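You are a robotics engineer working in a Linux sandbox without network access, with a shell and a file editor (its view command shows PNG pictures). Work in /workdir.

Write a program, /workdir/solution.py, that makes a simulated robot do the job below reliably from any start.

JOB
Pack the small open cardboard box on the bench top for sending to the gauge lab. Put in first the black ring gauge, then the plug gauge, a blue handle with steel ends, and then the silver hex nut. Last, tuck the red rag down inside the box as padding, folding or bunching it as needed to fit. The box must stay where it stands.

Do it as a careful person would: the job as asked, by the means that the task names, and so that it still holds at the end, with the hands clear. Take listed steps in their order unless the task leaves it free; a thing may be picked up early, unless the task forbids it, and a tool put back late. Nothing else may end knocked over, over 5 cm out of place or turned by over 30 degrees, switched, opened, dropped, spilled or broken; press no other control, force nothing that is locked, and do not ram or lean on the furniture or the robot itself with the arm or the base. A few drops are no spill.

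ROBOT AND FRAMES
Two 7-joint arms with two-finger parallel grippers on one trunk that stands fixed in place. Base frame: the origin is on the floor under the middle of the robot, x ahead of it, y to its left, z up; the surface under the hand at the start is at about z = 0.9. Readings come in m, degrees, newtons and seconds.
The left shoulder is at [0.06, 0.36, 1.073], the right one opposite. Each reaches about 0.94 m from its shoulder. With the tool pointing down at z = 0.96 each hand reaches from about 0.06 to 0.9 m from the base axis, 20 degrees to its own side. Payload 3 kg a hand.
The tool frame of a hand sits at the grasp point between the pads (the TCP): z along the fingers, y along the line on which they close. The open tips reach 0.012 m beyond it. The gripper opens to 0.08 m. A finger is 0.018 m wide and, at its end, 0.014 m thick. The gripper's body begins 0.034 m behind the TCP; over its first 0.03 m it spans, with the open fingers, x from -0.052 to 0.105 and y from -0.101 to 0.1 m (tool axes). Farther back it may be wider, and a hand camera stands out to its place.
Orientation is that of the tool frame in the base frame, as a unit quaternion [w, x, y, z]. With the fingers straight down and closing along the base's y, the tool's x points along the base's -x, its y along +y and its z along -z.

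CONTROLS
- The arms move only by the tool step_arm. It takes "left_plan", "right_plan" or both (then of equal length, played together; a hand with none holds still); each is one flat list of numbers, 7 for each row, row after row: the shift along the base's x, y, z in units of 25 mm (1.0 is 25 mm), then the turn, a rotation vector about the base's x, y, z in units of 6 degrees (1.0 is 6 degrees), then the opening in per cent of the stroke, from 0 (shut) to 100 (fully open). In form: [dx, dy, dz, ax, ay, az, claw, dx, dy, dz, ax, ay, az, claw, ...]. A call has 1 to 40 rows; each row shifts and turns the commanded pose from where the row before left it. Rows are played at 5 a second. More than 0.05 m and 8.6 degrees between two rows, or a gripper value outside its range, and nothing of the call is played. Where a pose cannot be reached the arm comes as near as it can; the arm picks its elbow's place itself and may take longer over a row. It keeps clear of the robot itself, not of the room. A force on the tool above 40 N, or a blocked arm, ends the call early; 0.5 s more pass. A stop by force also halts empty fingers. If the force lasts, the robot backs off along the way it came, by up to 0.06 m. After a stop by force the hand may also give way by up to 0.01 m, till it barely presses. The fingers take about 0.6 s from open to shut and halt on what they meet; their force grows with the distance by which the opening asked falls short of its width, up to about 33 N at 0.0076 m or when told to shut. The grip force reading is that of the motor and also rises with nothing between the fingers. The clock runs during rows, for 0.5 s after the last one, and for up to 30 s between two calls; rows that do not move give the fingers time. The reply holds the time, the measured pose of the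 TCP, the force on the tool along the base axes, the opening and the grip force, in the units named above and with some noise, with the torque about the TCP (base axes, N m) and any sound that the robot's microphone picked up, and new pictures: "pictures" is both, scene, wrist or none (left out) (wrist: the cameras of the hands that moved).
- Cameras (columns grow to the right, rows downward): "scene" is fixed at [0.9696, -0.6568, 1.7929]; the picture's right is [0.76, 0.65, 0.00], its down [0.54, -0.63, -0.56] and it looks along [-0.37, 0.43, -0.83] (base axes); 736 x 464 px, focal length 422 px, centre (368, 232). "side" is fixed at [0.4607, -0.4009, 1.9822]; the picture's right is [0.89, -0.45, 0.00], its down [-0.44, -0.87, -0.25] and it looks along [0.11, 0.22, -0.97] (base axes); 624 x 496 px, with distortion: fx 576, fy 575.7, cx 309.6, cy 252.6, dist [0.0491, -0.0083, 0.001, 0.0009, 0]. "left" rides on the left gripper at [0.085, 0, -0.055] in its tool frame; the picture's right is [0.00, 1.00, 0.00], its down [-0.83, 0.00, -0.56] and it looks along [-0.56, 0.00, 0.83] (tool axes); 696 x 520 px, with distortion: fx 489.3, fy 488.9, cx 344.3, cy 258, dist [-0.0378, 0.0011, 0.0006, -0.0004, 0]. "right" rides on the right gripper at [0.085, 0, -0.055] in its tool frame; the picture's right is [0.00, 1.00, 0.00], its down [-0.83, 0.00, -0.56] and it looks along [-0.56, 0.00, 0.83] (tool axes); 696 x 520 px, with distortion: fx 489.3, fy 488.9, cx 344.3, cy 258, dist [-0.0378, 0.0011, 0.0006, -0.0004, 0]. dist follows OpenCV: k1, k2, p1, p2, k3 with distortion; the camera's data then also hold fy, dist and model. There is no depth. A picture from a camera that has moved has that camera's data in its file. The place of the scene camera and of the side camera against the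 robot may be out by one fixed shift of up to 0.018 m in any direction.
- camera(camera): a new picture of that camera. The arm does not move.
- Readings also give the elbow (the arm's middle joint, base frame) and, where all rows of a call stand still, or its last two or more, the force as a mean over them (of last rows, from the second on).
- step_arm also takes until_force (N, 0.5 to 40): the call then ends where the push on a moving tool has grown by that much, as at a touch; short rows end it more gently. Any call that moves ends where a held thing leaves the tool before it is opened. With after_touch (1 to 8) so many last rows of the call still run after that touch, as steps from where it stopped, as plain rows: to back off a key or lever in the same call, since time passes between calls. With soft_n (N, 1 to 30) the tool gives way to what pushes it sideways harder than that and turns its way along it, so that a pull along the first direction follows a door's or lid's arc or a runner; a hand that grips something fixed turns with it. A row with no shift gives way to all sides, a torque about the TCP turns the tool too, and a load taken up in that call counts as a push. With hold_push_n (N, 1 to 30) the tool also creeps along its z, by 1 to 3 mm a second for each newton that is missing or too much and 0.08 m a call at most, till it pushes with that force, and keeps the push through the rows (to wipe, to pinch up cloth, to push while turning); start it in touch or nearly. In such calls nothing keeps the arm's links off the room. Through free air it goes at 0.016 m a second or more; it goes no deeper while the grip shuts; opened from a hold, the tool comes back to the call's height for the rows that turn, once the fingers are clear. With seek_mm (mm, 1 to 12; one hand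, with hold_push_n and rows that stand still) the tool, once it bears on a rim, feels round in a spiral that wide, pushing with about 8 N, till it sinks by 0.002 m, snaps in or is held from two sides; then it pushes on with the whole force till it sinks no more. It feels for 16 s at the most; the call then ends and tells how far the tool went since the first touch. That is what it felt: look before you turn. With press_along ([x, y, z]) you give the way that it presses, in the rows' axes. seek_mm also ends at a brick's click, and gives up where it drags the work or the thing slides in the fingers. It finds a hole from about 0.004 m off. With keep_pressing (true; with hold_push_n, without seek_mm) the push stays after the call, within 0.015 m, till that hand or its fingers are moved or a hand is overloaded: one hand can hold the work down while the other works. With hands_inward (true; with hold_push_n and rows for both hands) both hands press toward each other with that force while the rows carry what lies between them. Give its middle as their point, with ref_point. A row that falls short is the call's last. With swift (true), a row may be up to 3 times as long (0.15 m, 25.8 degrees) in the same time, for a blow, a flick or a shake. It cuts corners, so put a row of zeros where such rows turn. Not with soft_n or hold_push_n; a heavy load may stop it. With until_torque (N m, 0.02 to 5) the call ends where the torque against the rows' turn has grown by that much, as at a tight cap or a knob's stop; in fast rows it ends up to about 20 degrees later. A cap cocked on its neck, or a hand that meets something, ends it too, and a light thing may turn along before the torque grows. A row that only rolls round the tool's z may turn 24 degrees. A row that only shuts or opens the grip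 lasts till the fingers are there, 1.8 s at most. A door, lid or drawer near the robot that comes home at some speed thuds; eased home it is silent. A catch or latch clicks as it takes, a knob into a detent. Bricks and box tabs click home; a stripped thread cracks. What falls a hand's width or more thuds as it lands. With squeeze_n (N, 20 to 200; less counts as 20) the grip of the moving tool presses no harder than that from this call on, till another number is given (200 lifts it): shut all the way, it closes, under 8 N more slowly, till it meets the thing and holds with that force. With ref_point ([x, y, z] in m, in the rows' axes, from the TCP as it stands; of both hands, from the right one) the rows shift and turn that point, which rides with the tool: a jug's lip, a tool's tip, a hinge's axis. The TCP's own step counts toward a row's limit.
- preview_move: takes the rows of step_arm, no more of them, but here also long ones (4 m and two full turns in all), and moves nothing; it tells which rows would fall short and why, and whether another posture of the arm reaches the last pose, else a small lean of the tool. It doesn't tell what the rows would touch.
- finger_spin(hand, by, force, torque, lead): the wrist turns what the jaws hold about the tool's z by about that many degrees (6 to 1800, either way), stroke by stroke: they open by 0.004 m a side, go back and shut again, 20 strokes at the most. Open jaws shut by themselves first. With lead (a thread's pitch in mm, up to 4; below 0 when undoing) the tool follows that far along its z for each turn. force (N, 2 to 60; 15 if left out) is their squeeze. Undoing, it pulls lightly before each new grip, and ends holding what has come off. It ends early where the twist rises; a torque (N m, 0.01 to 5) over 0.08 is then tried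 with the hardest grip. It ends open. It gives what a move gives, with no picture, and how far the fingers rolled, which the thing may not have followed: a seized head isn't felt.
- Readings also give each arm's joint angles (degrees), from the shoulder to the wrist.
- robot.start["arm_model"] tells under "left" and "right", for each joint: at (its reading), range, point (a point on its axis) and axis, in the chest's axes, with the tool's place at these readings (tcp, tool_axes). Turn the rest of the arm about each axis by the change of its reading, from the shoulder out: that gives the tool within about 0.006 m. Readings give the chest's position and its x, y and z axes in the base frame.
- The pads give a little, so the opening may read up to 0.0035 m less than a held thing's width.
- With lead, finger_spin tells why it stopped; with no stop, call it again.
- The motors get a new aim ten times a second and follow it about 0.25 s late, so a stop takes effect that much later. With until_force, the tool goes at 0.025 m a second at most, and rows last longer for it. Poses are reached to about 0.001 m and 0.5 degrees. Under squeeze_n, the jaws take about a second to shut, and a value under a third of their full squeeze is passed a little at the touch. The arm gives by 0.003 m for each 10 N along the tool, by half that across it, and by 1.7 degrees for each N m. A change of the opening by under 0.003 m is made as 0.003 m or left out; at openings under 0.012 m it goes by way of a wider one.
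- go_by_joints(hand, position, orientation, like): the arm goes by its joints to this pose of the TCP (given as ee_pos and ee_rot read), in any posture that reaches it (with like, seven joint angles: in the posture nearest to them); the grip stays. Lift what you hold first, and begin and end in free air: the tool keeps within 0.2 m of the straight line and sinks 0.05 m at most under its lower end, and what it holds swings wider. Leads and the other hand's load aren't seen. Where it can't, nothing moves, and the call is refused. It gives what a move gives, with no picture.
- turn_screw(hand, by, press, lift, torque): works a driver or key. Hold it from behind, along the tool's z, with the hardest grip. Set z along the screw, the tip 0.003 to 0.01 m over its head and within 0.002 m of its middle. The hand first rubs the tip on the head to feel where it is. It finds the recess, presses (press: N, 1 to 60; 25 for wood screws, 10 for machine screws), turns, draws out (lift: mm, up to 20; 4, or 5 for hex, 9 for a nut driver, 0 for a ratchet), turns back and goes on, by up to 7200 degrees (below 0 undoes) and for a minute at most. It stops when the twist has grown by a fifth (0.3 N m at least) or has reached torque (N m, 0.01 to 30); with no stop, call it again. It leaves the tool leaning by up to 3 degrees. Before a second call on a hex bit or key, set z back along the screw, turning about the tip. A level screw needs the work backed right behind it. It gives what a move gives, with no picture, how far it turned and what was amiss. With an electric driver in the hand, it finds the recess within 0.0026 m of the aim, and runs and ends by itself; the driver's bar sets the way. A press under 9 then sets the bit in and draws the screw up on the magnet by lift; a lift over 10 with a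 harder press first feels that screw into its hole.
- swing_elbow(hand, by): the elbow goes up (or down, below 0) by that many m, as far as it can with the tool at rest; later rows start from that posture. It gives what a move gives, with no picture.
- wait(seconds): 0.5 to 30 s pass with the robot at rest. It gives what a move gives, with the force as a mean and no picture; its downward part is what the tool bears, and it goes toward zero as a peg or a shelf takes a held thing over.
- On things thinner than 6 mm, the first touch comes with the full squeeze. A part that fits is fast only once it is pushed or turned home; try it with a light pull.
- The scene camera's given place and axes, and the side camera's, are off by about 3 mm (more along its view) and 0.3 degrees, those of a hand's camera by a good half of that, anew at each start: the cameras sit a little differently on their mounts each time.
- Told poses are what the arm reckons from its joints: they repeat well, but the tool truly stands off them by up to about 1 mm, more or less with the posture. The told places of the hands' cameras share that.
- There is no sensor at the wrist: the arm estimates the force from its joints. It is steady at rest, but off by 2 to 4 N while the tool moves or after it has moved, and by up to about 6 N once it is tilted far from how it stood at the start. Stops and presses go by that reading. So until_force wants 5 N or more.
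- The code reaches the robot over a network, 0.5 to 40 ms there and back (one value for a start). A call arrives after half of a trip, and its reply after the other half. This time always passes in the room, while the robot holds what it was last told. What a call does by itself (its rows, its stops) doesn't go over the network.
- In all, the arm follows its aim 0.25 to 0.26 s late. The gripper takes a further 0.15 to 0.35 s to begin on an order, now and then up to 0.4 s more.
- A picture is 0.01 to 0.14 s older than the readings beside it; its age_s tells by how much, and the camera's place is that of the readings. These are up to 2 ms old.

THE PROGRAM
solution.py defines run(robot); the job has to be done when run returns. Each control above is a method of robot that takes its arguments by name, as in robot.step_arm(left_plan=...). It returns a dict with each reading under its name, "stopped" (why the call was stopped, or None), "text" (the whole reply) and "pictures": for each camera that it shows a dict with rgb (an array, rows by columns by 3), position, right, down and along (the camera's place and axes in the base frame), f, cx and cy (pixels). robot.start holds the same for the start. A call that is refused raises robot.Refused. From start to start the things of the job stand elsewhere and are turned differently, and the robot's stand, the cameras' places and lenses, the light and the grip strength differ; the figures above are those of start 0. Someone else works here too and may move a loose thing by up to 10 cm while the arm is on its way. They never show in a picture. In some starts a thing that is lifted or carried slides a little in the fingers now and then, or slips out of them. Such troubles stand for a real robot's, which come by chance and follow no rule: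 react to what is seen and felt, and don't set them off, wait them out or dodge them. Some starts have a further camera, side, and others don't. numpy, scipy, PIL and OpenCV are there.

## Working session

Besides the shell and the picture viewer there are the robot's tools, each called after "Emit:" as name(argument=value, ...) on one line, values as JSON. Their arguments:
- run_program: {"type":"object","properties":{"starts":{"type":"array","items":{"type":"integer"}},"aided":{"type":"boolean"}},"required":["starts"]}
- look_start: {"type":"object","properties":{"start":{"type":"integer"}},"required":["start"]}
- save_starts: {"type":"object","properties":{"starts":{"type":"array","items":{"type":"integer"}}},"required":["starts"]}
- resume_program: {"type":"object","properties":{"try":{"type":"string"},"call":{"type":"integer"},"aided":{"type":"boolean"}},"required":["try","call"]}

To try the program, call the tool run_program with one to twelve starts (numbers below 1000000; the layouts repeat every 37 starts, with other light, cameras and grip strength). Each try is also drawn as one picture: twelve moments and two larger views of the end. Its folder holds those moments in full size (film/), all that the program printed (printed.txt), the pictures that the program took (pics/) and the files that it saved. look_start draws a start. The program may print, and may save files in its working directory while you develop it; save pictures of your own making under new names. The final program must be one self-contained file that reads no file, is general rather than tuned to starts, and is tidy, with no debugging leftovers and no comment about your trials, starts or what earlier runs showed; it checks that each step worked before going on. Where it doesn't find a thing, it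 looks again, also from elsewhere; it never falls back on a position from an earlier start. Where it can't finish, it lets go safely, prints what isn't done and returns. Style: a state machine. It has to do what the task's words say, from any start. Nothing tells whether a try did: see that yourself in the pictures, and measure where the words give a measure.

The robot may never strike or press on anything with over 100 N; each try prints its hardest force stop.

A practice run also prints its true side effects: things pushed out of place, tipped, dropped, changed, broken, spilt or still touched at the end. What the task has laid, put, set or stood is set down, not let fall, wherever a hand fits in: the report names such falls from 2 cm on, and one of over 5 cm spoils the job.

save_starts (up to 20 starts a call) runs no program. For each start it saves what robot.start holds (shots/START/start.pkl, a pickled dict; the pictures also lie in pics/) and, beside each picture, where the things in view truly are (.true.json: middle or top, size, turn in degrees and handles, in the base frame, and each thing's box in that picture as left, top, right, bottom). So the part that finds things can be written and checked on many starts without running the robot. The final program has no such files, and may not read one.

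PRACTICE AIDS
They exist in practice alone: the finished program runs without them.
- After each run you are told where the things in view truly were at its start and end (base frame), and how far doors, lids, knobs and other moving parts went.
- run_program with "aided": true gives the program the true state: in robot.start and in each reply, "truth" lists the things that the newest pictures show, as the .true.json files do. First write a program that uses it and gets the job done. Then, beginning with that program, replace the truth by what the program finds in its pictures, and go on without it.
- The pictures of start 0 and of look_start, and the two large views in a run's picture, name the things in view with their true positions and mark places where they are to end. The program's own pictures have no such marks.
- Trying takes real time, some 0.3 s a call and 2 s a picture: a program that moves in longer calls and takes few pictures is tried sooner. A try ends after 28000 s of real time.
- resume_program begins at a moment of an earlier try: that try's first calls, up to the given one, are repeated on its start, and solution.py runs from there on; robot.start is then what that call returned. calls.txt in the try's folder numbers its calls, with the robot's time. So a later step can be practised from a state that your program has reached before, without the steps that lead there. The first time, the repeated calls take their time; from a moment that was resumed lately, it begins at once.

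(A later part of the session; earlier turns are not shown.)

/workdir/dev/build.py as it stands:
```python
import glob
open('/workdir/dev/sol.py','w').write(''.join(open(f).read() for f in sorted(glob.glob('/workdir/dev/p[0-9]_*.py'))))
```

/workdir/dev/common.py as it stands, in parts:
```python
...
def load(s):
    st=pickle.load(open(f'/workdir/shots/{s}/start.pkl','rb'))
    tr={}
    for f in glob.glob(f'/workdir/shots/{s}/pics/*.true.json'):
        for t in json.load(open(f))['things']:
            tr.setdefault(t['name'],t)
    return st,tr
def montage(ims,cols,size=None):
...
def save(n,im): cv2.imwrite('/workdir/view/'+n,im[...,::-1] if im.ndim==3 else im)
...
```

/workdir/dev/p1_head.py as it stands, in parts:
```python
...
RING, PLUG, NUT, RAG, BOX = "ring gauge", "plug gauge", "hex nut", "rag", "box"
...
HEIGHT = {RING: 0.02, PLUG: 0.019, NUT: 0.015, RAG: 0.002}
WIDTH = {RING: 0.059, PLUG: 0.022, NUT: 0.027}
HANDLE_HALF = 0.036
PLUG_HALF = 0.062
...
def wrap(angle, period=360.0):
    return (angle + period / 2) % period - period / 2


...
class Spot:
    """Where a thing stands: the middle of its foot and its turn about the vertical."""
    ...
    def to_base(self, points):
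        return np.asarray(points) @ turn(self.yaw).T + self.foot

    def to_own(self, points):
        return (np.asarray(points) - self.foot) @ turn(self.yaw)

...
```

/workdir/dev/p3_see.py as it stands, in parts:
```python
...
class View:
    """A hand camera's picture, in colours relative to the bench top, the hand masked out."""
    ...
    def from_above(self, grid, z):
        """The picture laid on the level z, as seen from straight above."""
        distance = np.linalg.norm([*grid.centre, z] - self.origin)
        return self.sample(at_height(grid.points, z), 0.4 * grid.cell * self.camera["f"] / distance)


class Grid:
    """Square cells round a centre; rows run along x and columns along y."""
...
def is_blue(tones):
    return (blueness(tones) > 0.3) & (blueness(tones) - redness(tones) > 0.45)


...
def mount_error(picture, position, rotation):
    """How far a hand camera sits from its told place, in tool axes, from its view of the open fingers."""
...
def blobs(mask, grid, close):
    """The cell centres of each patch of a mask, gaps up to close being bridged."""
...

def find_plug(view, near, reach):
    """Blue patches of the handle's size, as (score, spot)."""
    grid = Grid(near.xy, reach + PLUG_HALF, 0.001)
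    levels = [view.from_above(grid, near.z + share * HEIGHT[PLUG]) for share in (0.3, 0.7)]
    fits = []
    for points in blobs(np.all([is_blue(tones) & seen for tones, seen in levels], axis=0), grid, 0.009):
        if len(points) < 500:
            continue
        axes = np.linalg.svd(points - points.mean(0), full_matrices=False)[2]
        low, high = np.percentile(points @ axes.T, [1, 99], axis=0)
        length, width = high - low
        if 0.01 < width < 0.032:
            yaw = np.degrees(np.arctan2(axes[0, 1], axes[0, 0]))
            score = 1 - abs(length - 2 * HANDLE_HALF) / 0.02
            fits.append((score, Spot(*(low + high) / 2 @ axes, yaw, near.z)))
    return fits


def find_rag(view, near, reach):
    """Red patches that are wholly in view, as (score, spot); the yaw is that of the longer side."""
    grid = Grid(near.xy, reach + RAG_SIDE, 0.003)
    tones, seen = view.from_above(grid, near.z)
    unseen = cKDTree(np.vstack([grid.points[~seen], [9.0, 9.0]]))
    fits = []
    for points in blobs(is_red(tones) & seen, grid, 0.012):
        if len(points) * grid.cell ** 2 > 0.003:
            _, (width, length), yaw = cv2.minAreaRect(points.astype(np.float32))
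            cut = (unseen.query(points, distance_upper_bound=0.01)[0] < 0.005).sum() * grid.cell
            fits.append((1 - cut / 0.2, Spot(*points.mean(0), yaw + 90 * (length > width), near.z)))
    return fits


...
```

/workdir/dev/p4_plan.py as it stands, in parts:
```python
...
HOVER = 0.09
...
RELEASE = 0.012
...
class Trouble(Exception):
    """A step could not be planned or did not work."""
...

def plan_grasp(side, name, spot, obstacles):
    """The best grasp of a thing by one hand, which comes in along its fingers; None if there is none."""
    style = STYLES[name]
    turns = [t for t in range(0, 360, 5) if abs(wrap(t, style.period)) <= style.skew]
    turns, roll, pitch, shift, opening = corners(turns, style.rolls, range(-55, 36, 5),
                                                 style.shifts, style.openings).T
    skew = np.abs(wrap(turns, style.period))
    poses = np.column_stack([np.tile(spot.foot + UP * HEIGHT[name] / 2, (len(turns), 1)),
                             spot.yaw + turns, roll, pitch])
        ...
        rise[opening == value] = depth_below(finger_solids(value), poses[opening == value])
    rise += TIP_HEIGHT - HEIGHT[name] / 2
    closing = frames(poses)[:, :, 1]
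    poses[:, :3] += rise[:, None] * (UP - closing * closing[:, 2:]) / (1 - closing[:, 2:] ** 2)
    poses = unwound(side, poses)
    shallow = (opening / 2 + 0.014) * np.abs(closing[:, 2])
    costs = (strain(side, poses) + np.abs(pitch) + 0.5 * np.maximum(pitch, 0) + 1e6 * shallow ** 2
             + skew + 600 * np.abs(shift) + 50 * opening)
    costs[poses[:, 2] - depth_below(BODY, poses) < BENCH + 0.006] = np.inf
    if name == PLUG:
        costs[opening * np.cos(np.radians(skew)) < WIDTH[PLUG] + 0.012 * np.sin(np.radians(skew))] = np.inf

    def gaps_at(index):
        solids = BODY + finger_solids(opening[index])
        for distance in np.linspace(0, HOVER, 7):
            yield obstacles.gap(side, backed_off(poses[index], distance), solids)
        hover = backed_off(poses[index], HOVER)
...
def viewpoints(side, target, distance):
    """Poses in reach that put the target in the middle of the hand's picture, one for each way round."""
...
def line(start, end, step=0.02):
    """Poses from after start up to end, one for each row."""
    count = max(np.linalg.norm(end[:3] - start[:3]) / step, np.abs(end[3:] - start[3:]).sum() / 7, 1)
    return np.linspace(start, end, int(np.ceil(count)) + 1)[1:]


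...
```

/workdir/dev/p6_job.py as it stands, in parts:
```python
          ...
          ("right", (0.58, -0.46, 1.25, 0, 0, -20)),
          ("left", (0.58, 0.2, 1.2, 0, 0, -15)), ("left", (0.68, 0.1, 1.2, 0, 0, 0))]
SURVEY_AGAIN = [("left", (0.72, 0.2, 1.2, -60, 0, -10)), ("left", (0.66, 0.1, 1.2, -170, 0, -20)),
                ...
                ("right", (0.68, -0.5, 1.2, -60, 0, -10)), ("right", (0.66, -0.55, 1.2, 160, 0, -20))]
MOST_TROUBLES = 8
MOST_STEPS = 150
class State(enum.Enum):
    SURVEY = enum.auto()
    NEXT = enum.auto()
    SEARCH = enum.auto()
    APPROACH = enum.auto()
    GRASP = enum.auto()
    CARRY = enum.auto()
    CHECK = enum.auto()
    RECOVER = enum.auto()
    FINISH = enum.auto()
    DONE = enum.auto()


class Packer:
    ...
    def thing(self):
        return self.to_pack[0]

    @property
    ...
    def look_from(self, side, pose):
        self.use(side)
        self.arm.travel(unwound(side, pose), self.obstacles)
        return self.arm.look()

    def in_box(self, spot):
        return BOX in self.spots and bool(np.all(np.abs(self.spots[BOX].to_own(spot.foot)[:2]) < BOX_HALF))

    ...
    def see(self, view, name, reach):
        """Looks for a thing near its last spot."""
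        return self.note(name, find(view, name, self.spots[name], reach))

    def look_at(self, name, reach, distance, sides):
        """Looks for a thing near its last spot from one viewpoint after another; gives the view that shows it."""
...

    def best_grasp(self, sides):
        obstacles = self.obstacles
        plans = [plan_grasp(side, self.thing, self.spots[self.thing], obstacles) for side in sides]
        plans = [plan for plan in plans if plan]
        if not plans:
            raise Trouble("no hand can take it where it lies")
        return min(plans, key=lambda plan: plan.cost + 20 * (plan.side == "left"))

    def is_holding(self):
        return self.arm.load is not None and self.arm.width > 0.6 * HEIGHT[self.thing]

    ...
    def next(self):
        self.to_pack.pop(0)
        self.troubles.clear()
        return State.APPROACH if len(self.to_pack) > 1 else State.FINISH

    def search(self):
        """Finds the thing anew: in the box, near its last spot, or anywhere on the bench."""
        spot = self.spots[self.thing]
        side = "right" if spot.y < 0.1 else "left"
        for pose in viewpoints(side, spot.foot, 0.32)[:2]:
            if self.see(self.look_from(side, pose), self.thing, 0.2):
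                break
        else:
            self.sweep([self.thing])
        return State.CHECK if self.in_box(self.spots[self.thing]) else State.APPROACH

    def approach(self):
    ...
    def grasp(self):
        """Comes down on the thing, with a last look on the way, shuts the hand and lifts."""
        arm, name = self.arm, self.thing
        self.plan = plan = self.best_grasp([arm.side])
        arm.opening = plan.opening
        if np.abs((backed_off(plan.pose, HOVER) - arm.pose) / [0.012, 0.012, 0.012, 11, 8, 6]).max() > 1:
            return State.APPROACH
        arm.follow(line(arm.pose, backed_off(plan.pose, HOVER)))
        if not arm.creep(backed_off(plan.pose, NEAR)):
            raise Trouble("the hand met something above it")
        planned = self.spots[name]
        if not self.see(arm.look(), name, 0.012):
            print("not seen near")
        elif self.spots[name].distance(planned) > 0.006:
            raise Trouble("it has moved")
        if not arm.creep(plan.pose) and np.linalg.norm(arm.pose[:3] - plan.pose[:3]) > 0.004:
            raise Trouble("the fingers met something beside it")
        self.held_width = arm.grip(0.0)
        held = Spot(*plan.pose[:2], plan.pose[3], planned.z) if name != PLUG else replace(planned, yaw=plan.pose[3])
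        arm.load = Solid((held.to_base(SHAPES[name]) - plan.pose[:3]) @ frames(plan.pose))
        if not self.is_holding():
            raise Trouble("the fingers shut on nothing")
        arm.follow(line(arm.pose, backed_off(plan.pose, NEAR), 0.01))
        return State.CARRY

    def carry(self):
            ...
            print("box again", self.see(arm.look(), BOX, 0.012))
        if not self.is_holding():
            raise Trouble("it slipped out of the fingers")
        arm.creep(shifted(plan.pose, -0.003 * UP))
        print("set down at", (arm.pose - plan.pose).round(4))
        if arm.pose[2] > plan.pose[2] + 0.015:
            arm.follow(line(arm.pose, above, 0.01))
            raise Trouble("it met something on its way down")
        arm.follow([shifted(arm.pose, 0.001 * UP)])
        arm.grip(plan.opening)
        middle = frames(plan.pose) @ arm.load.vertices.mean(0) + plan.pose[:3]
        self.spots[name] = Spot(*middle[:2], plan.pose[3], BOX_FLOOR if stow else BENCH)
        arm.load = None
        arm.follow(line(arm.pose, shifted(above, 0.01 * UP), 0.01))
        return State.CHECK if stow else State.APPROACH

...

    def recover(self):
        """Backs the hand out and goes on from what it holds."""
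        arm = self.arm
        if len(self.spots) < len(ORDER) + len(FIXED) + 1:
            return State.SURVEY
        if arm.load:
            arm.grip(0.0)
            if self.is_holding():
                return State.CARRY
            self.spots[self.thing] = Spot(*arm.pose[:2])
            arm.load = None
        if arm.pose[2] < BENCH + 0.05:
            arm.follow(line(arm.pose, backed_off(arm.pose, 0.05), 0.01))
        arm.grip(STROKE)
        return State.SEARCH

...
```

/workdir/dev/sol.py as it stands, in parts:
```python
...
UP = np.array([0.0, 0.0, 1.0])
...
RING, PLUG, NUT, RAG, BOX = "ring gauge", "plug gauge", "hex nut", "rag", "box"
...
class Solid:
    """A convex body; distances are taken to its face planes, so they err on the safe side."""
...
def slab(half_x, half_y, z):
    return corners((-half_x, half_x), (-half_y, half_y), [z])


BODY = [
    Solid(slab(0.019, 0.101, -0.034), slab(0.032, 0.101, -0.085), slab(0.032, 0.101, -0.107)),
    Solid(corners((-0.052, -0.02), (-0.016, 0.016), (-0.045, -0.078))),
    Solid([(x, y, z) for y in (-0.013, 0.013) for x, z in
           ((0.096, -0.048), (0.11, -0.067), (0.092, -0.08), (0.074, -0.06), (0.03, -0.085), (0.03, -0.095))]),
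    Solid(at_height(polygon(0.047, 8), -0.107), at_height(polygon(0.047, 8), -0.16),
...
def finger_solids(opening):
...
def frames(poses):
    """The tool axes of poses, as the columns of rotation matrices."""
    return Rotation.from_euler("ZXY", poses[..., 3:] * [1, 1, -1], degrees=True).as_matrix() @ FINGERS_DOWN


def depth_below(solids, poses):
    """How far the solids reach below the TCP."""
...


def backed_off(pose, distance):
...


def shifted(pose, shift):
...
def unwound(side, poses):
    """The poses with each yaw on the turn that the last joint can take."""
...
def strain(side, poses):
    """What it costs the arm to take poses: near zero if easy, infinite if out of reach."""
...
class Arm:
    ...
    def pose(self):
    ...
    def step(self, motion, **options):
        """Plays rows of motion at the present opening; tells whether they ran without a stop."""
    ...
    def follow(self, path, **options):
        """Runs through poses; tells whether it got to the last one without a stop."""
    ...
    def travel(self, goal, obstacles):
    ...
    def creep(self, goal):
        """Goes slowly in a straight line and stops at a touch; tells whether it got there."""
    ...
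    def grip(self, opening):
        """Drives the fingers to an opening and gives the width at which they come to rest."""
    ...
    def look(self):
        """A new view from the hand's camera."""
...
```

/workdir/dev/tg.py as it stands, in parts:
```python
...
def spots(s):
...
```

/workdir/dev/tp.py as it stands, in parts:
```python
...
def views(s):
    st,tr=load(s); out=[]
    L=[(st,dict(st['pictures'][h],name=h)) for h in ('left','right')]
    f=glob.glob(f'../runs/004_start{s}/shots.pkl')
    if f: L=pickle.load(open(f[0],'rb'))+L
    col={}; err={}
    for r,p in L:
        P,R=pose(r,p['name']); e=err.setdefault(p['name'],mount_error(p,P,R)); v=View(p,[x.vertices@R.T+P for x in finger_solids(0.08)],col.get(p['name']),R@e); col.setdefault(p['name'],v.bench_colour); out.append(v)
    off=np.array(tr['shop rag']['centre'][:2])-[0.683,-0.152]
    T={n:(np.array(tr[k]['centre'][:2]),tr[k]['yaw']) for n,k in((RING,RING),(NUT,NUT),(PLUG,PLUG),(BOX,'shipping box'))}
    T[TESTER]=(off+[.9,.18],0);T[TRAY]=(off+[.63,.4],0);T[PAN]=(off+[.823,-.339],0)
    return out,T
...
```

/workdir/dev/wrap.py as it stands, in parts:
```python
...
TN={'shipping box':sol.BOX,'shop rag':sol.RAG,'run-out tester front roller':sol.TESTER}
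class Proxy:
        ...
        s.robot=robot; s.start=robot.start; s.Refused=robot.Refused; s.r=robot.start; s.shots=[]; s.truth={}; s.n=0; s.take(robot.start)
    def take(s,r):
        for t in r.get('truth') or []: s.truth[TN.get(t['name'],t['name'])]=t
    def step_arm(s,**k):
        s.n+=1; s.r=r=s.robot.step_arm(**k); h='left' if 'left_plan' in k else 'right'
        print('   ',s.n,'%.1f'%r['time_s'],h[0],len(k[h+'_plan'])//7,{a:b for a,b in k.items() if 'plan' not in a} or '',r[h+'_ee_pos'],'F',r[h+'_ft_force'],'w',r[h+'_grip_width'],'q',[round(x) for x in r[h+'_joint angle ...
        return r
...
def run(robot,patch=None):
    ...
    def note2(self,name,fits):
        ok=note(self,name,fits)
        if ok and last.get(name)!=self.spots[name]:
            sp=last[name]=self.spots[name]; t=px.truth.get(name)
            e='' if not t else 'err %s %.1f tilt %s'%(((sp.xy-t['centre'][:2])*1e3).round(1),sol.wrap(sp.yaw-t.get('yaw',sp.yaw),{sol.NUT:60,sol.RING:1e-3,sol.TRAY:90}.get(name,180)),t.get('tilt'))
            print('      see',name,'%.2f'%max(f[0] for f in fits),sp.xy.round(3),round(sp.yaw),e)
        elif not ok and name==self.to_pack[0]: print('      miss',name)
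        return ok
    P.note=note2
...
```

```bash
cd /workdir/dev; cat > sh.py <<'EOF'
import sys; from common import *
# sh.py RUN idx,idx|all out
L=pickle.load(open(glob.glob('/workdir/runs/'+sys.argv[1]+'*')[0]+'/shots.pkl','rb'))
idx=range(len(L)) if sys.argv[2]=='all' else [int(i) for i in sys.argv[2].split(',')]
ims=[cv2.putText(L[i][1]['rgb'].copy(),str(i),(5,30),0,1,(255,255,0),2) for i in idx]
n=len(ims); save(sys.argv[3]+'.png',montage(ims,min(n,3 if n<=9 else 4),(480,360) if n<=9 else (360,270)))
EOF
python sh.py 006 3,8,9,10,11,13,16,20,21 a
```

```text
(no output)
```

View /workdir/view/a.png

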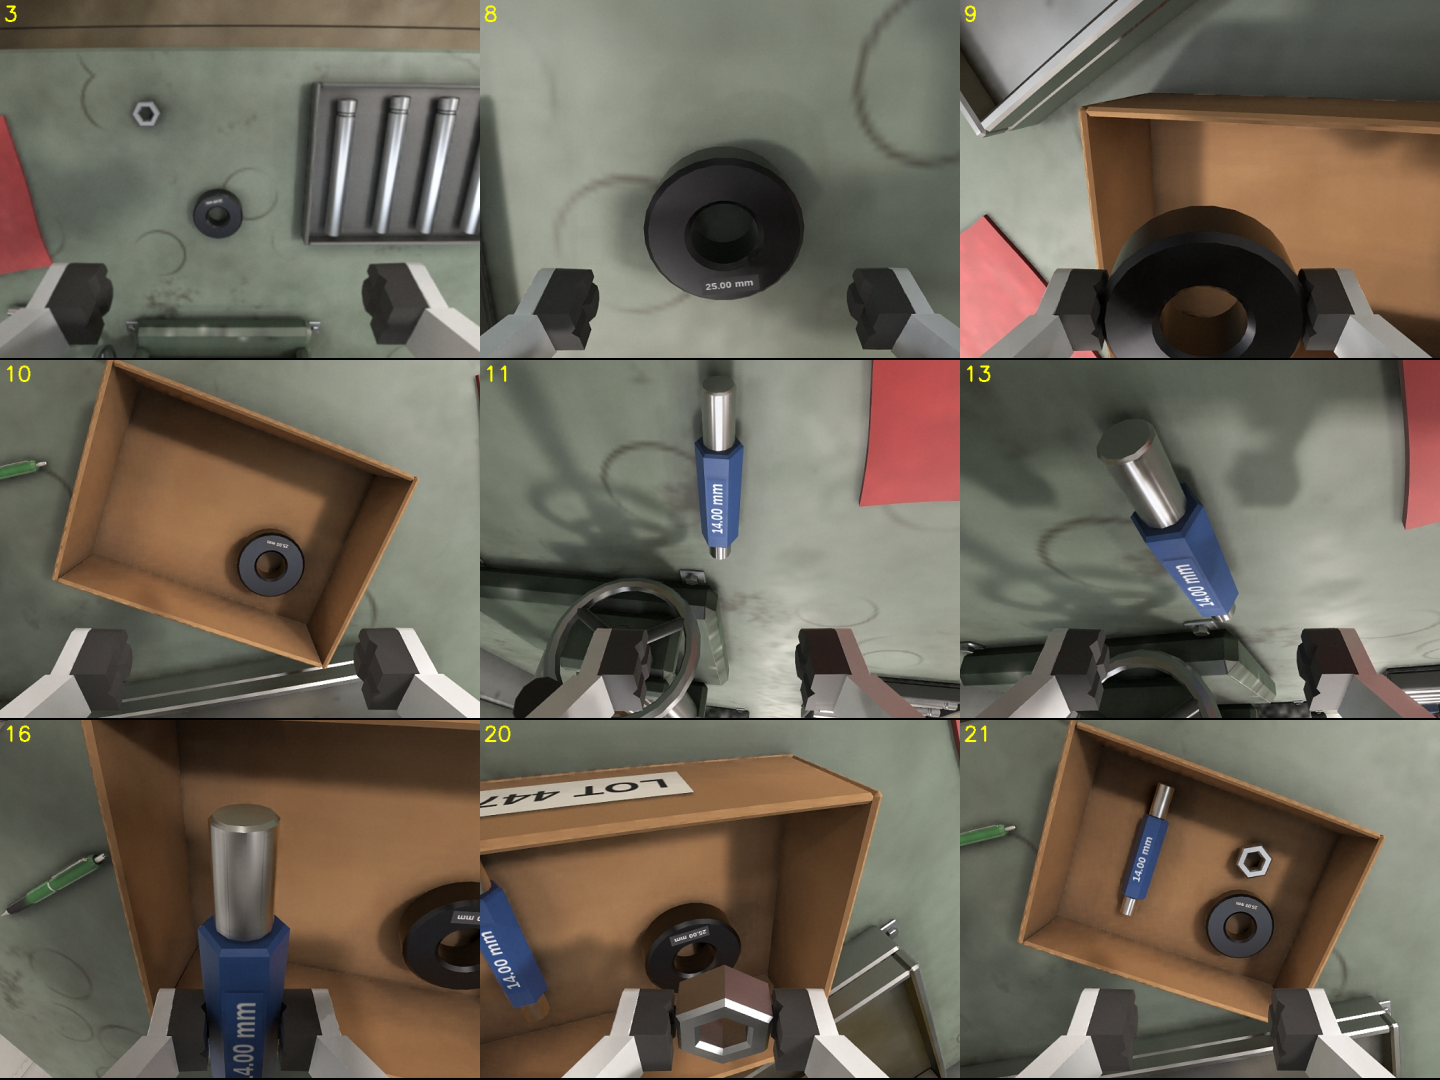

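```bash
cd /workdir
python - <<'EOF'
p='/workdir/dev/p3_see.py'; s=open(p).read()
a=s.index('def find_plug'); b=s.index('def find_rag')
s=s[:a]+'''def find_plug(view, near, reach):
    """Blue patches of the handle's size, as (score, spot)."""
    grid = Grid(near.xy, reach + PLUG_HALF, 0.001)
    low, high = near.z + 0.003, near.z + HEIGHT[PLUG] - 0.003
    tones, seen = view.from_above(grid, high)
    fits = []
    for points in blobs(is_blue(tones) & seen, grid, 0.009):
        if len(points) < 500:
            continue
        # What the outline covers on a high and on a low level alike is free of perspective.
        eye, outline = view.origin, cv2.convexHull(points.astype(np.float32))
        lower = eye[:2] + (outline - eye[:2]) * (eye[2] - low) / (eye[2] - high)
        area, shared = cv2.intersectConvexConvex(outline * 1000, lower.astype(np.float32) * 1000)
        if area > 0:
            spot, length, width = bounding_rectangle(shared / 1000, near.z)
            if 0.012 < width < 0.034:
                fits.append((1 - abs(length - 2 * HANDLE_HALF) / 0.025, spot))
    return fits


'''+s[b:]
s=s.replace('''def find_plug(''','''def bounding_rectangle(points, z):
    """The least rectangle round points, as a spot turned to its longer side, its length and its width."""
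    middle, sides, yaw = cv2.minAreaRect(points.astype(np.float32) * 1000)
    return Spot(*np.divide(middle, 1000), yaw + 90 * (sides[1] > sides[0]), z), max(sides) / 1000, min(sides) / 1000


def find_plug(''')
s=s.replace('''            _, (width, length), yaw = cv2.minAreaRect(points.astype(np.float32))
''','')
s=s.replace("Spot(*points.mean(0), yaw + 90 * (length > width), near.z)))","Spot(*points.mean(0), bounding_rectangle(points, near.z)[0].yaw, near.z)))")
open(p,'w').write(s)
p='/workdir/dev/p1_head.py'; s=open(p).read()
s=s.replace("NUT: 0.027}","NUT: 0.031}")
open(p,'w').write(s)
EOF
cat > dev/tq.py <<'EOF'
import build, sys
from common import *
from sol import *
def shots(run):
    L=pickle.load(open(run+'/shots.pkl','rb')); col={}; err={}; out=[]
    for r,p in L:
        h=p['name']; P,R=pose(r,h); w=r[h+'_grip_width']
        if h not in err: err[h]=mount_error(p,P,R)
        v=View(p,[x.vertices@R.T+P for x in finger_solids(round(w,3))],col.get(h),R@err[h]); col.setdefault(h,v.bench_colour); v.truth=p['truth']; v.P=P; v.R=R; v.w=w; out.append(v)
    return out
if __name__=='__main__':
  for run in sorted(glob.glob('/workdir/runs/'+sys.argv[1]+'*')):
    for i,v in enumerate(shots(run)):
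        t=v.truth.get(PLUG)
        if not t or t['foot_top_z'][0]>0.906: continue
        c=Spot(*t['centre'][:2],t['yaw'],t['foot_top_z'][0])
        for sc,sp in find_plug(v,c,0.03):
            print(i,'%.2f'%sc,(c.to_own(sp.foot)*1e3).round(1)[:2],'%.1f'%wrap(sp.yaw-c.yaw,180),'view %.0f'%np.degrees(np.arctan2(np.linalg.norm(v.origin[:2]-c.xy),v.origin[2]-c.z)))
EOF
cd dev; python tq.py 006
```

```text
0 0.85 [-6.  -1.3] -0.2 view 42
1 0.92 [-5.1 -1.2] 0.4 view 35
4 0.87 [-3.1 -0.7] -0.8 view 39
11 0.66 [-8.6 -0.9] 0.1 view 44
12 0.69 [-9.2 -1.1] -0.0 view 48
13 0.72 [-11.8  -1.1] 0.6 view 58
14 0.77 [-6.2  0.5] -0.5 view 25
15 0.75 [-6.5  0.4] -0.6 view 37
17 0.89 [-4.8 -2.1] 0.5 view 10
20 0.79 [-7.6 -2. ] 0.0 view 39
21 0.89 [-4.8 -2.2] 0.0 view 11
```

```bash
cd /workdir; python - <<'EOF'
p='/workdir/dev/p6_job.py'; s=open(p).read()
s=s.replace('("left", (0.58, 0.2, 1.2, 0, 0, -15))','("left", (0.58, 0.28, 1.2, 0, 0, -15))')
s=s.replace("    RECOVER = enum.auto()\n","    PINCH = enum.auto()\n    LAY = enum.auto()\n    INSPECT = enum.auto()\n    RECOVER = enum.auto()\n")
s=s.replace("        return State.APPROACH if len(self.to_pack) > 1 else State.FINISH\n","        if not self.to_pack:\n            return State.FINISH\n        return State.PINCH if self.thing == RAG else State.APPROACH\n")
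s=s.replace("        return State.CHECK if self.in_box(self.spots[self.thing]) else State.APPROACH\n","""        if self.in_box(self.spots[self.thing]):
            return State.INSPECT if self.thing == RAG else State.CHECK
        return State.PINCH if self.thing == RAG else State.APPROACH
""")
s=s.replace("""        return self.to_pack[0]
""","""        return self.to_pack[0] if self.to_pack else None
""")
s=s.replace("plans = [plan_grasp(side, self.thing, self.spots[self.thing], obstacles) for side in sides]","plans = [plan_grasp(side, self.thing, self.spots[self.thing], obstacles, liked) for side in sides]")
s=s.replace("def best_grasp(self, sides):","def best_grasp(self, sides, liked=None):")
s=s.replace("self.best_grasp([arm.side])","self.best_grasp([arm.side], self.plan.pose)")
s=s.replace("arm.follow([shifted(arm.pose, 0.001 * UP)])","arm.follow([shifted(arm.pose, (0.002 + RELEASE / 2 * abs(frames(plan.pose)[2, 1])) * UP)])")
s=s.replace('''    def recover(self):''','''    def pinch(self):
        """Presses the open fingers on the rag's middle, shuts them and lifts the fold."""
        self.look_at(RAG, 0.15, 0.36, ["right"])
        arm, plan = self.arm, self.best_grasp(["right"])
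        arm.opening = plan.opening
        arm.travel(backed_off(plan.pose, HOVER), self.obstacles)
        arm.look()
        arm.creep(shifted(plan.pose, -0.006 * UP))
        arm.step(np.zeros((2, 6)), hold_push_n=6)
        arm.opening = 0.0
        arm.step(np.zeros((6, 6)), hold_push_n=6)
        arm.follow(line(arm.pose, shifted(plan.pose, 0.19 * UP), 0.015))
        arm.load = HANGING_RAG
        if not self.is_holding():
            raise Trouble("the fingers shut on nothing")
        return State.LAY

    def lay(self):
        """Lowers the doubled rag along one wall and lays it over the parts."""
        arm, box = self.arm, self.spots[BOX]
        yaw = min((box.yaw, box.yaw + 180), key=lambda yaw: strain("right", np.r_[box.foot, yaw, 0, 0]))

        def over(across, height):
            return unwound("right", np.r_[box.to_base([0, across, height]), yaw, 0, 0])

        arm.travel(over(0.03, 0.25), self.obstacles)
        arm.look()
        if not self.is_holding():
            raise Trouble("it slipped out of the fingers")
        arm.follow(line(arm.pose, over(0.03, 0.115), 0.01))
        arm.look()
        arm.follow(line(arm.pose, over(-0.015, 0.07), 0.007))
        arm.creep(over(-0.03, 0.042))
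        arm.grip(0.024)
        arm.load = None
        arm.follow(line(arm.pose, over(-0.03, 0.12), 0.007))
        return State.INSPECT

    def inspect(self):
        for pose in viewpoints("right", self.spots[BOX].foot, 0.3)[:2]:
            self.see(self.look_from("right", pose), BOX, 0.02)
        return State.NEXT

    def recover(self):''')
s=s.replace("                return State.CARRY\n            self.spots","                return State.LAY if self.thing == RAG else State.CARRY\n            self.spots")
s=s.replace("MOST_TROUBLES = 8","HANGING_RAG = Solid(slab(0.1, 0.05, 0.0), slab(0.09, 0.05, 0.15))\nMOST_TROUBLES = 8")
open(p,'w').write(s)
p='/workdir/dev/p4_plan.py'; s=open(p).read()
s=s.replace("def plan_grasp(side, name, spot, obstacles):","def plan_grasp(side, name, spot, obstacles, liked=None):")
s=s.replace("    costs[poses[:, 2] - depth_below(BODY","    if liked is not None:\n        costs += np.minimum(0.6 * np.abs(poses[:, 3:] - liked[3:]).sum(1), 12)\n    costs[poses[:, 2] - depth_below(BODY")
open(p,'w').write(s)
p='/workdir/dev/wrap.py'; s=open(p).read()
s=s.replace("        elif not ok and name==self.to_pack[0]: print('      miss',name)\n","        elif not ok and name==self.thing and len(self.spots)==7: print('      miss',name)\n")
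s=s.replace("    def take(s,r):\n        for t in r.get('truth') or []: s.truth[TN.get(t['name'],t['name'])]=t\n","""    def take(s,r):
        for t in r.get('truth') or []:
            n=TN.get(t['name'],t['name']); o=s.truth.get(n); s.truth[n]=t
            if o and n!='shaft' and (np.abs(np.subtract(o['centre'],t['centre'])).max()>0.0015 or abs(o.get('now',0)-t.get('now',0))>1): print('      TRUTH',n,o['centre'],'->',t['centre'],t.get('yaw'),t.get('tilt'),t.get('top_z',''),t.get('now',''))
""")
open(p,'w').write(s)
EOF
cd dev; python build.py; python -c "import sol"
```

```text
(no output)
```

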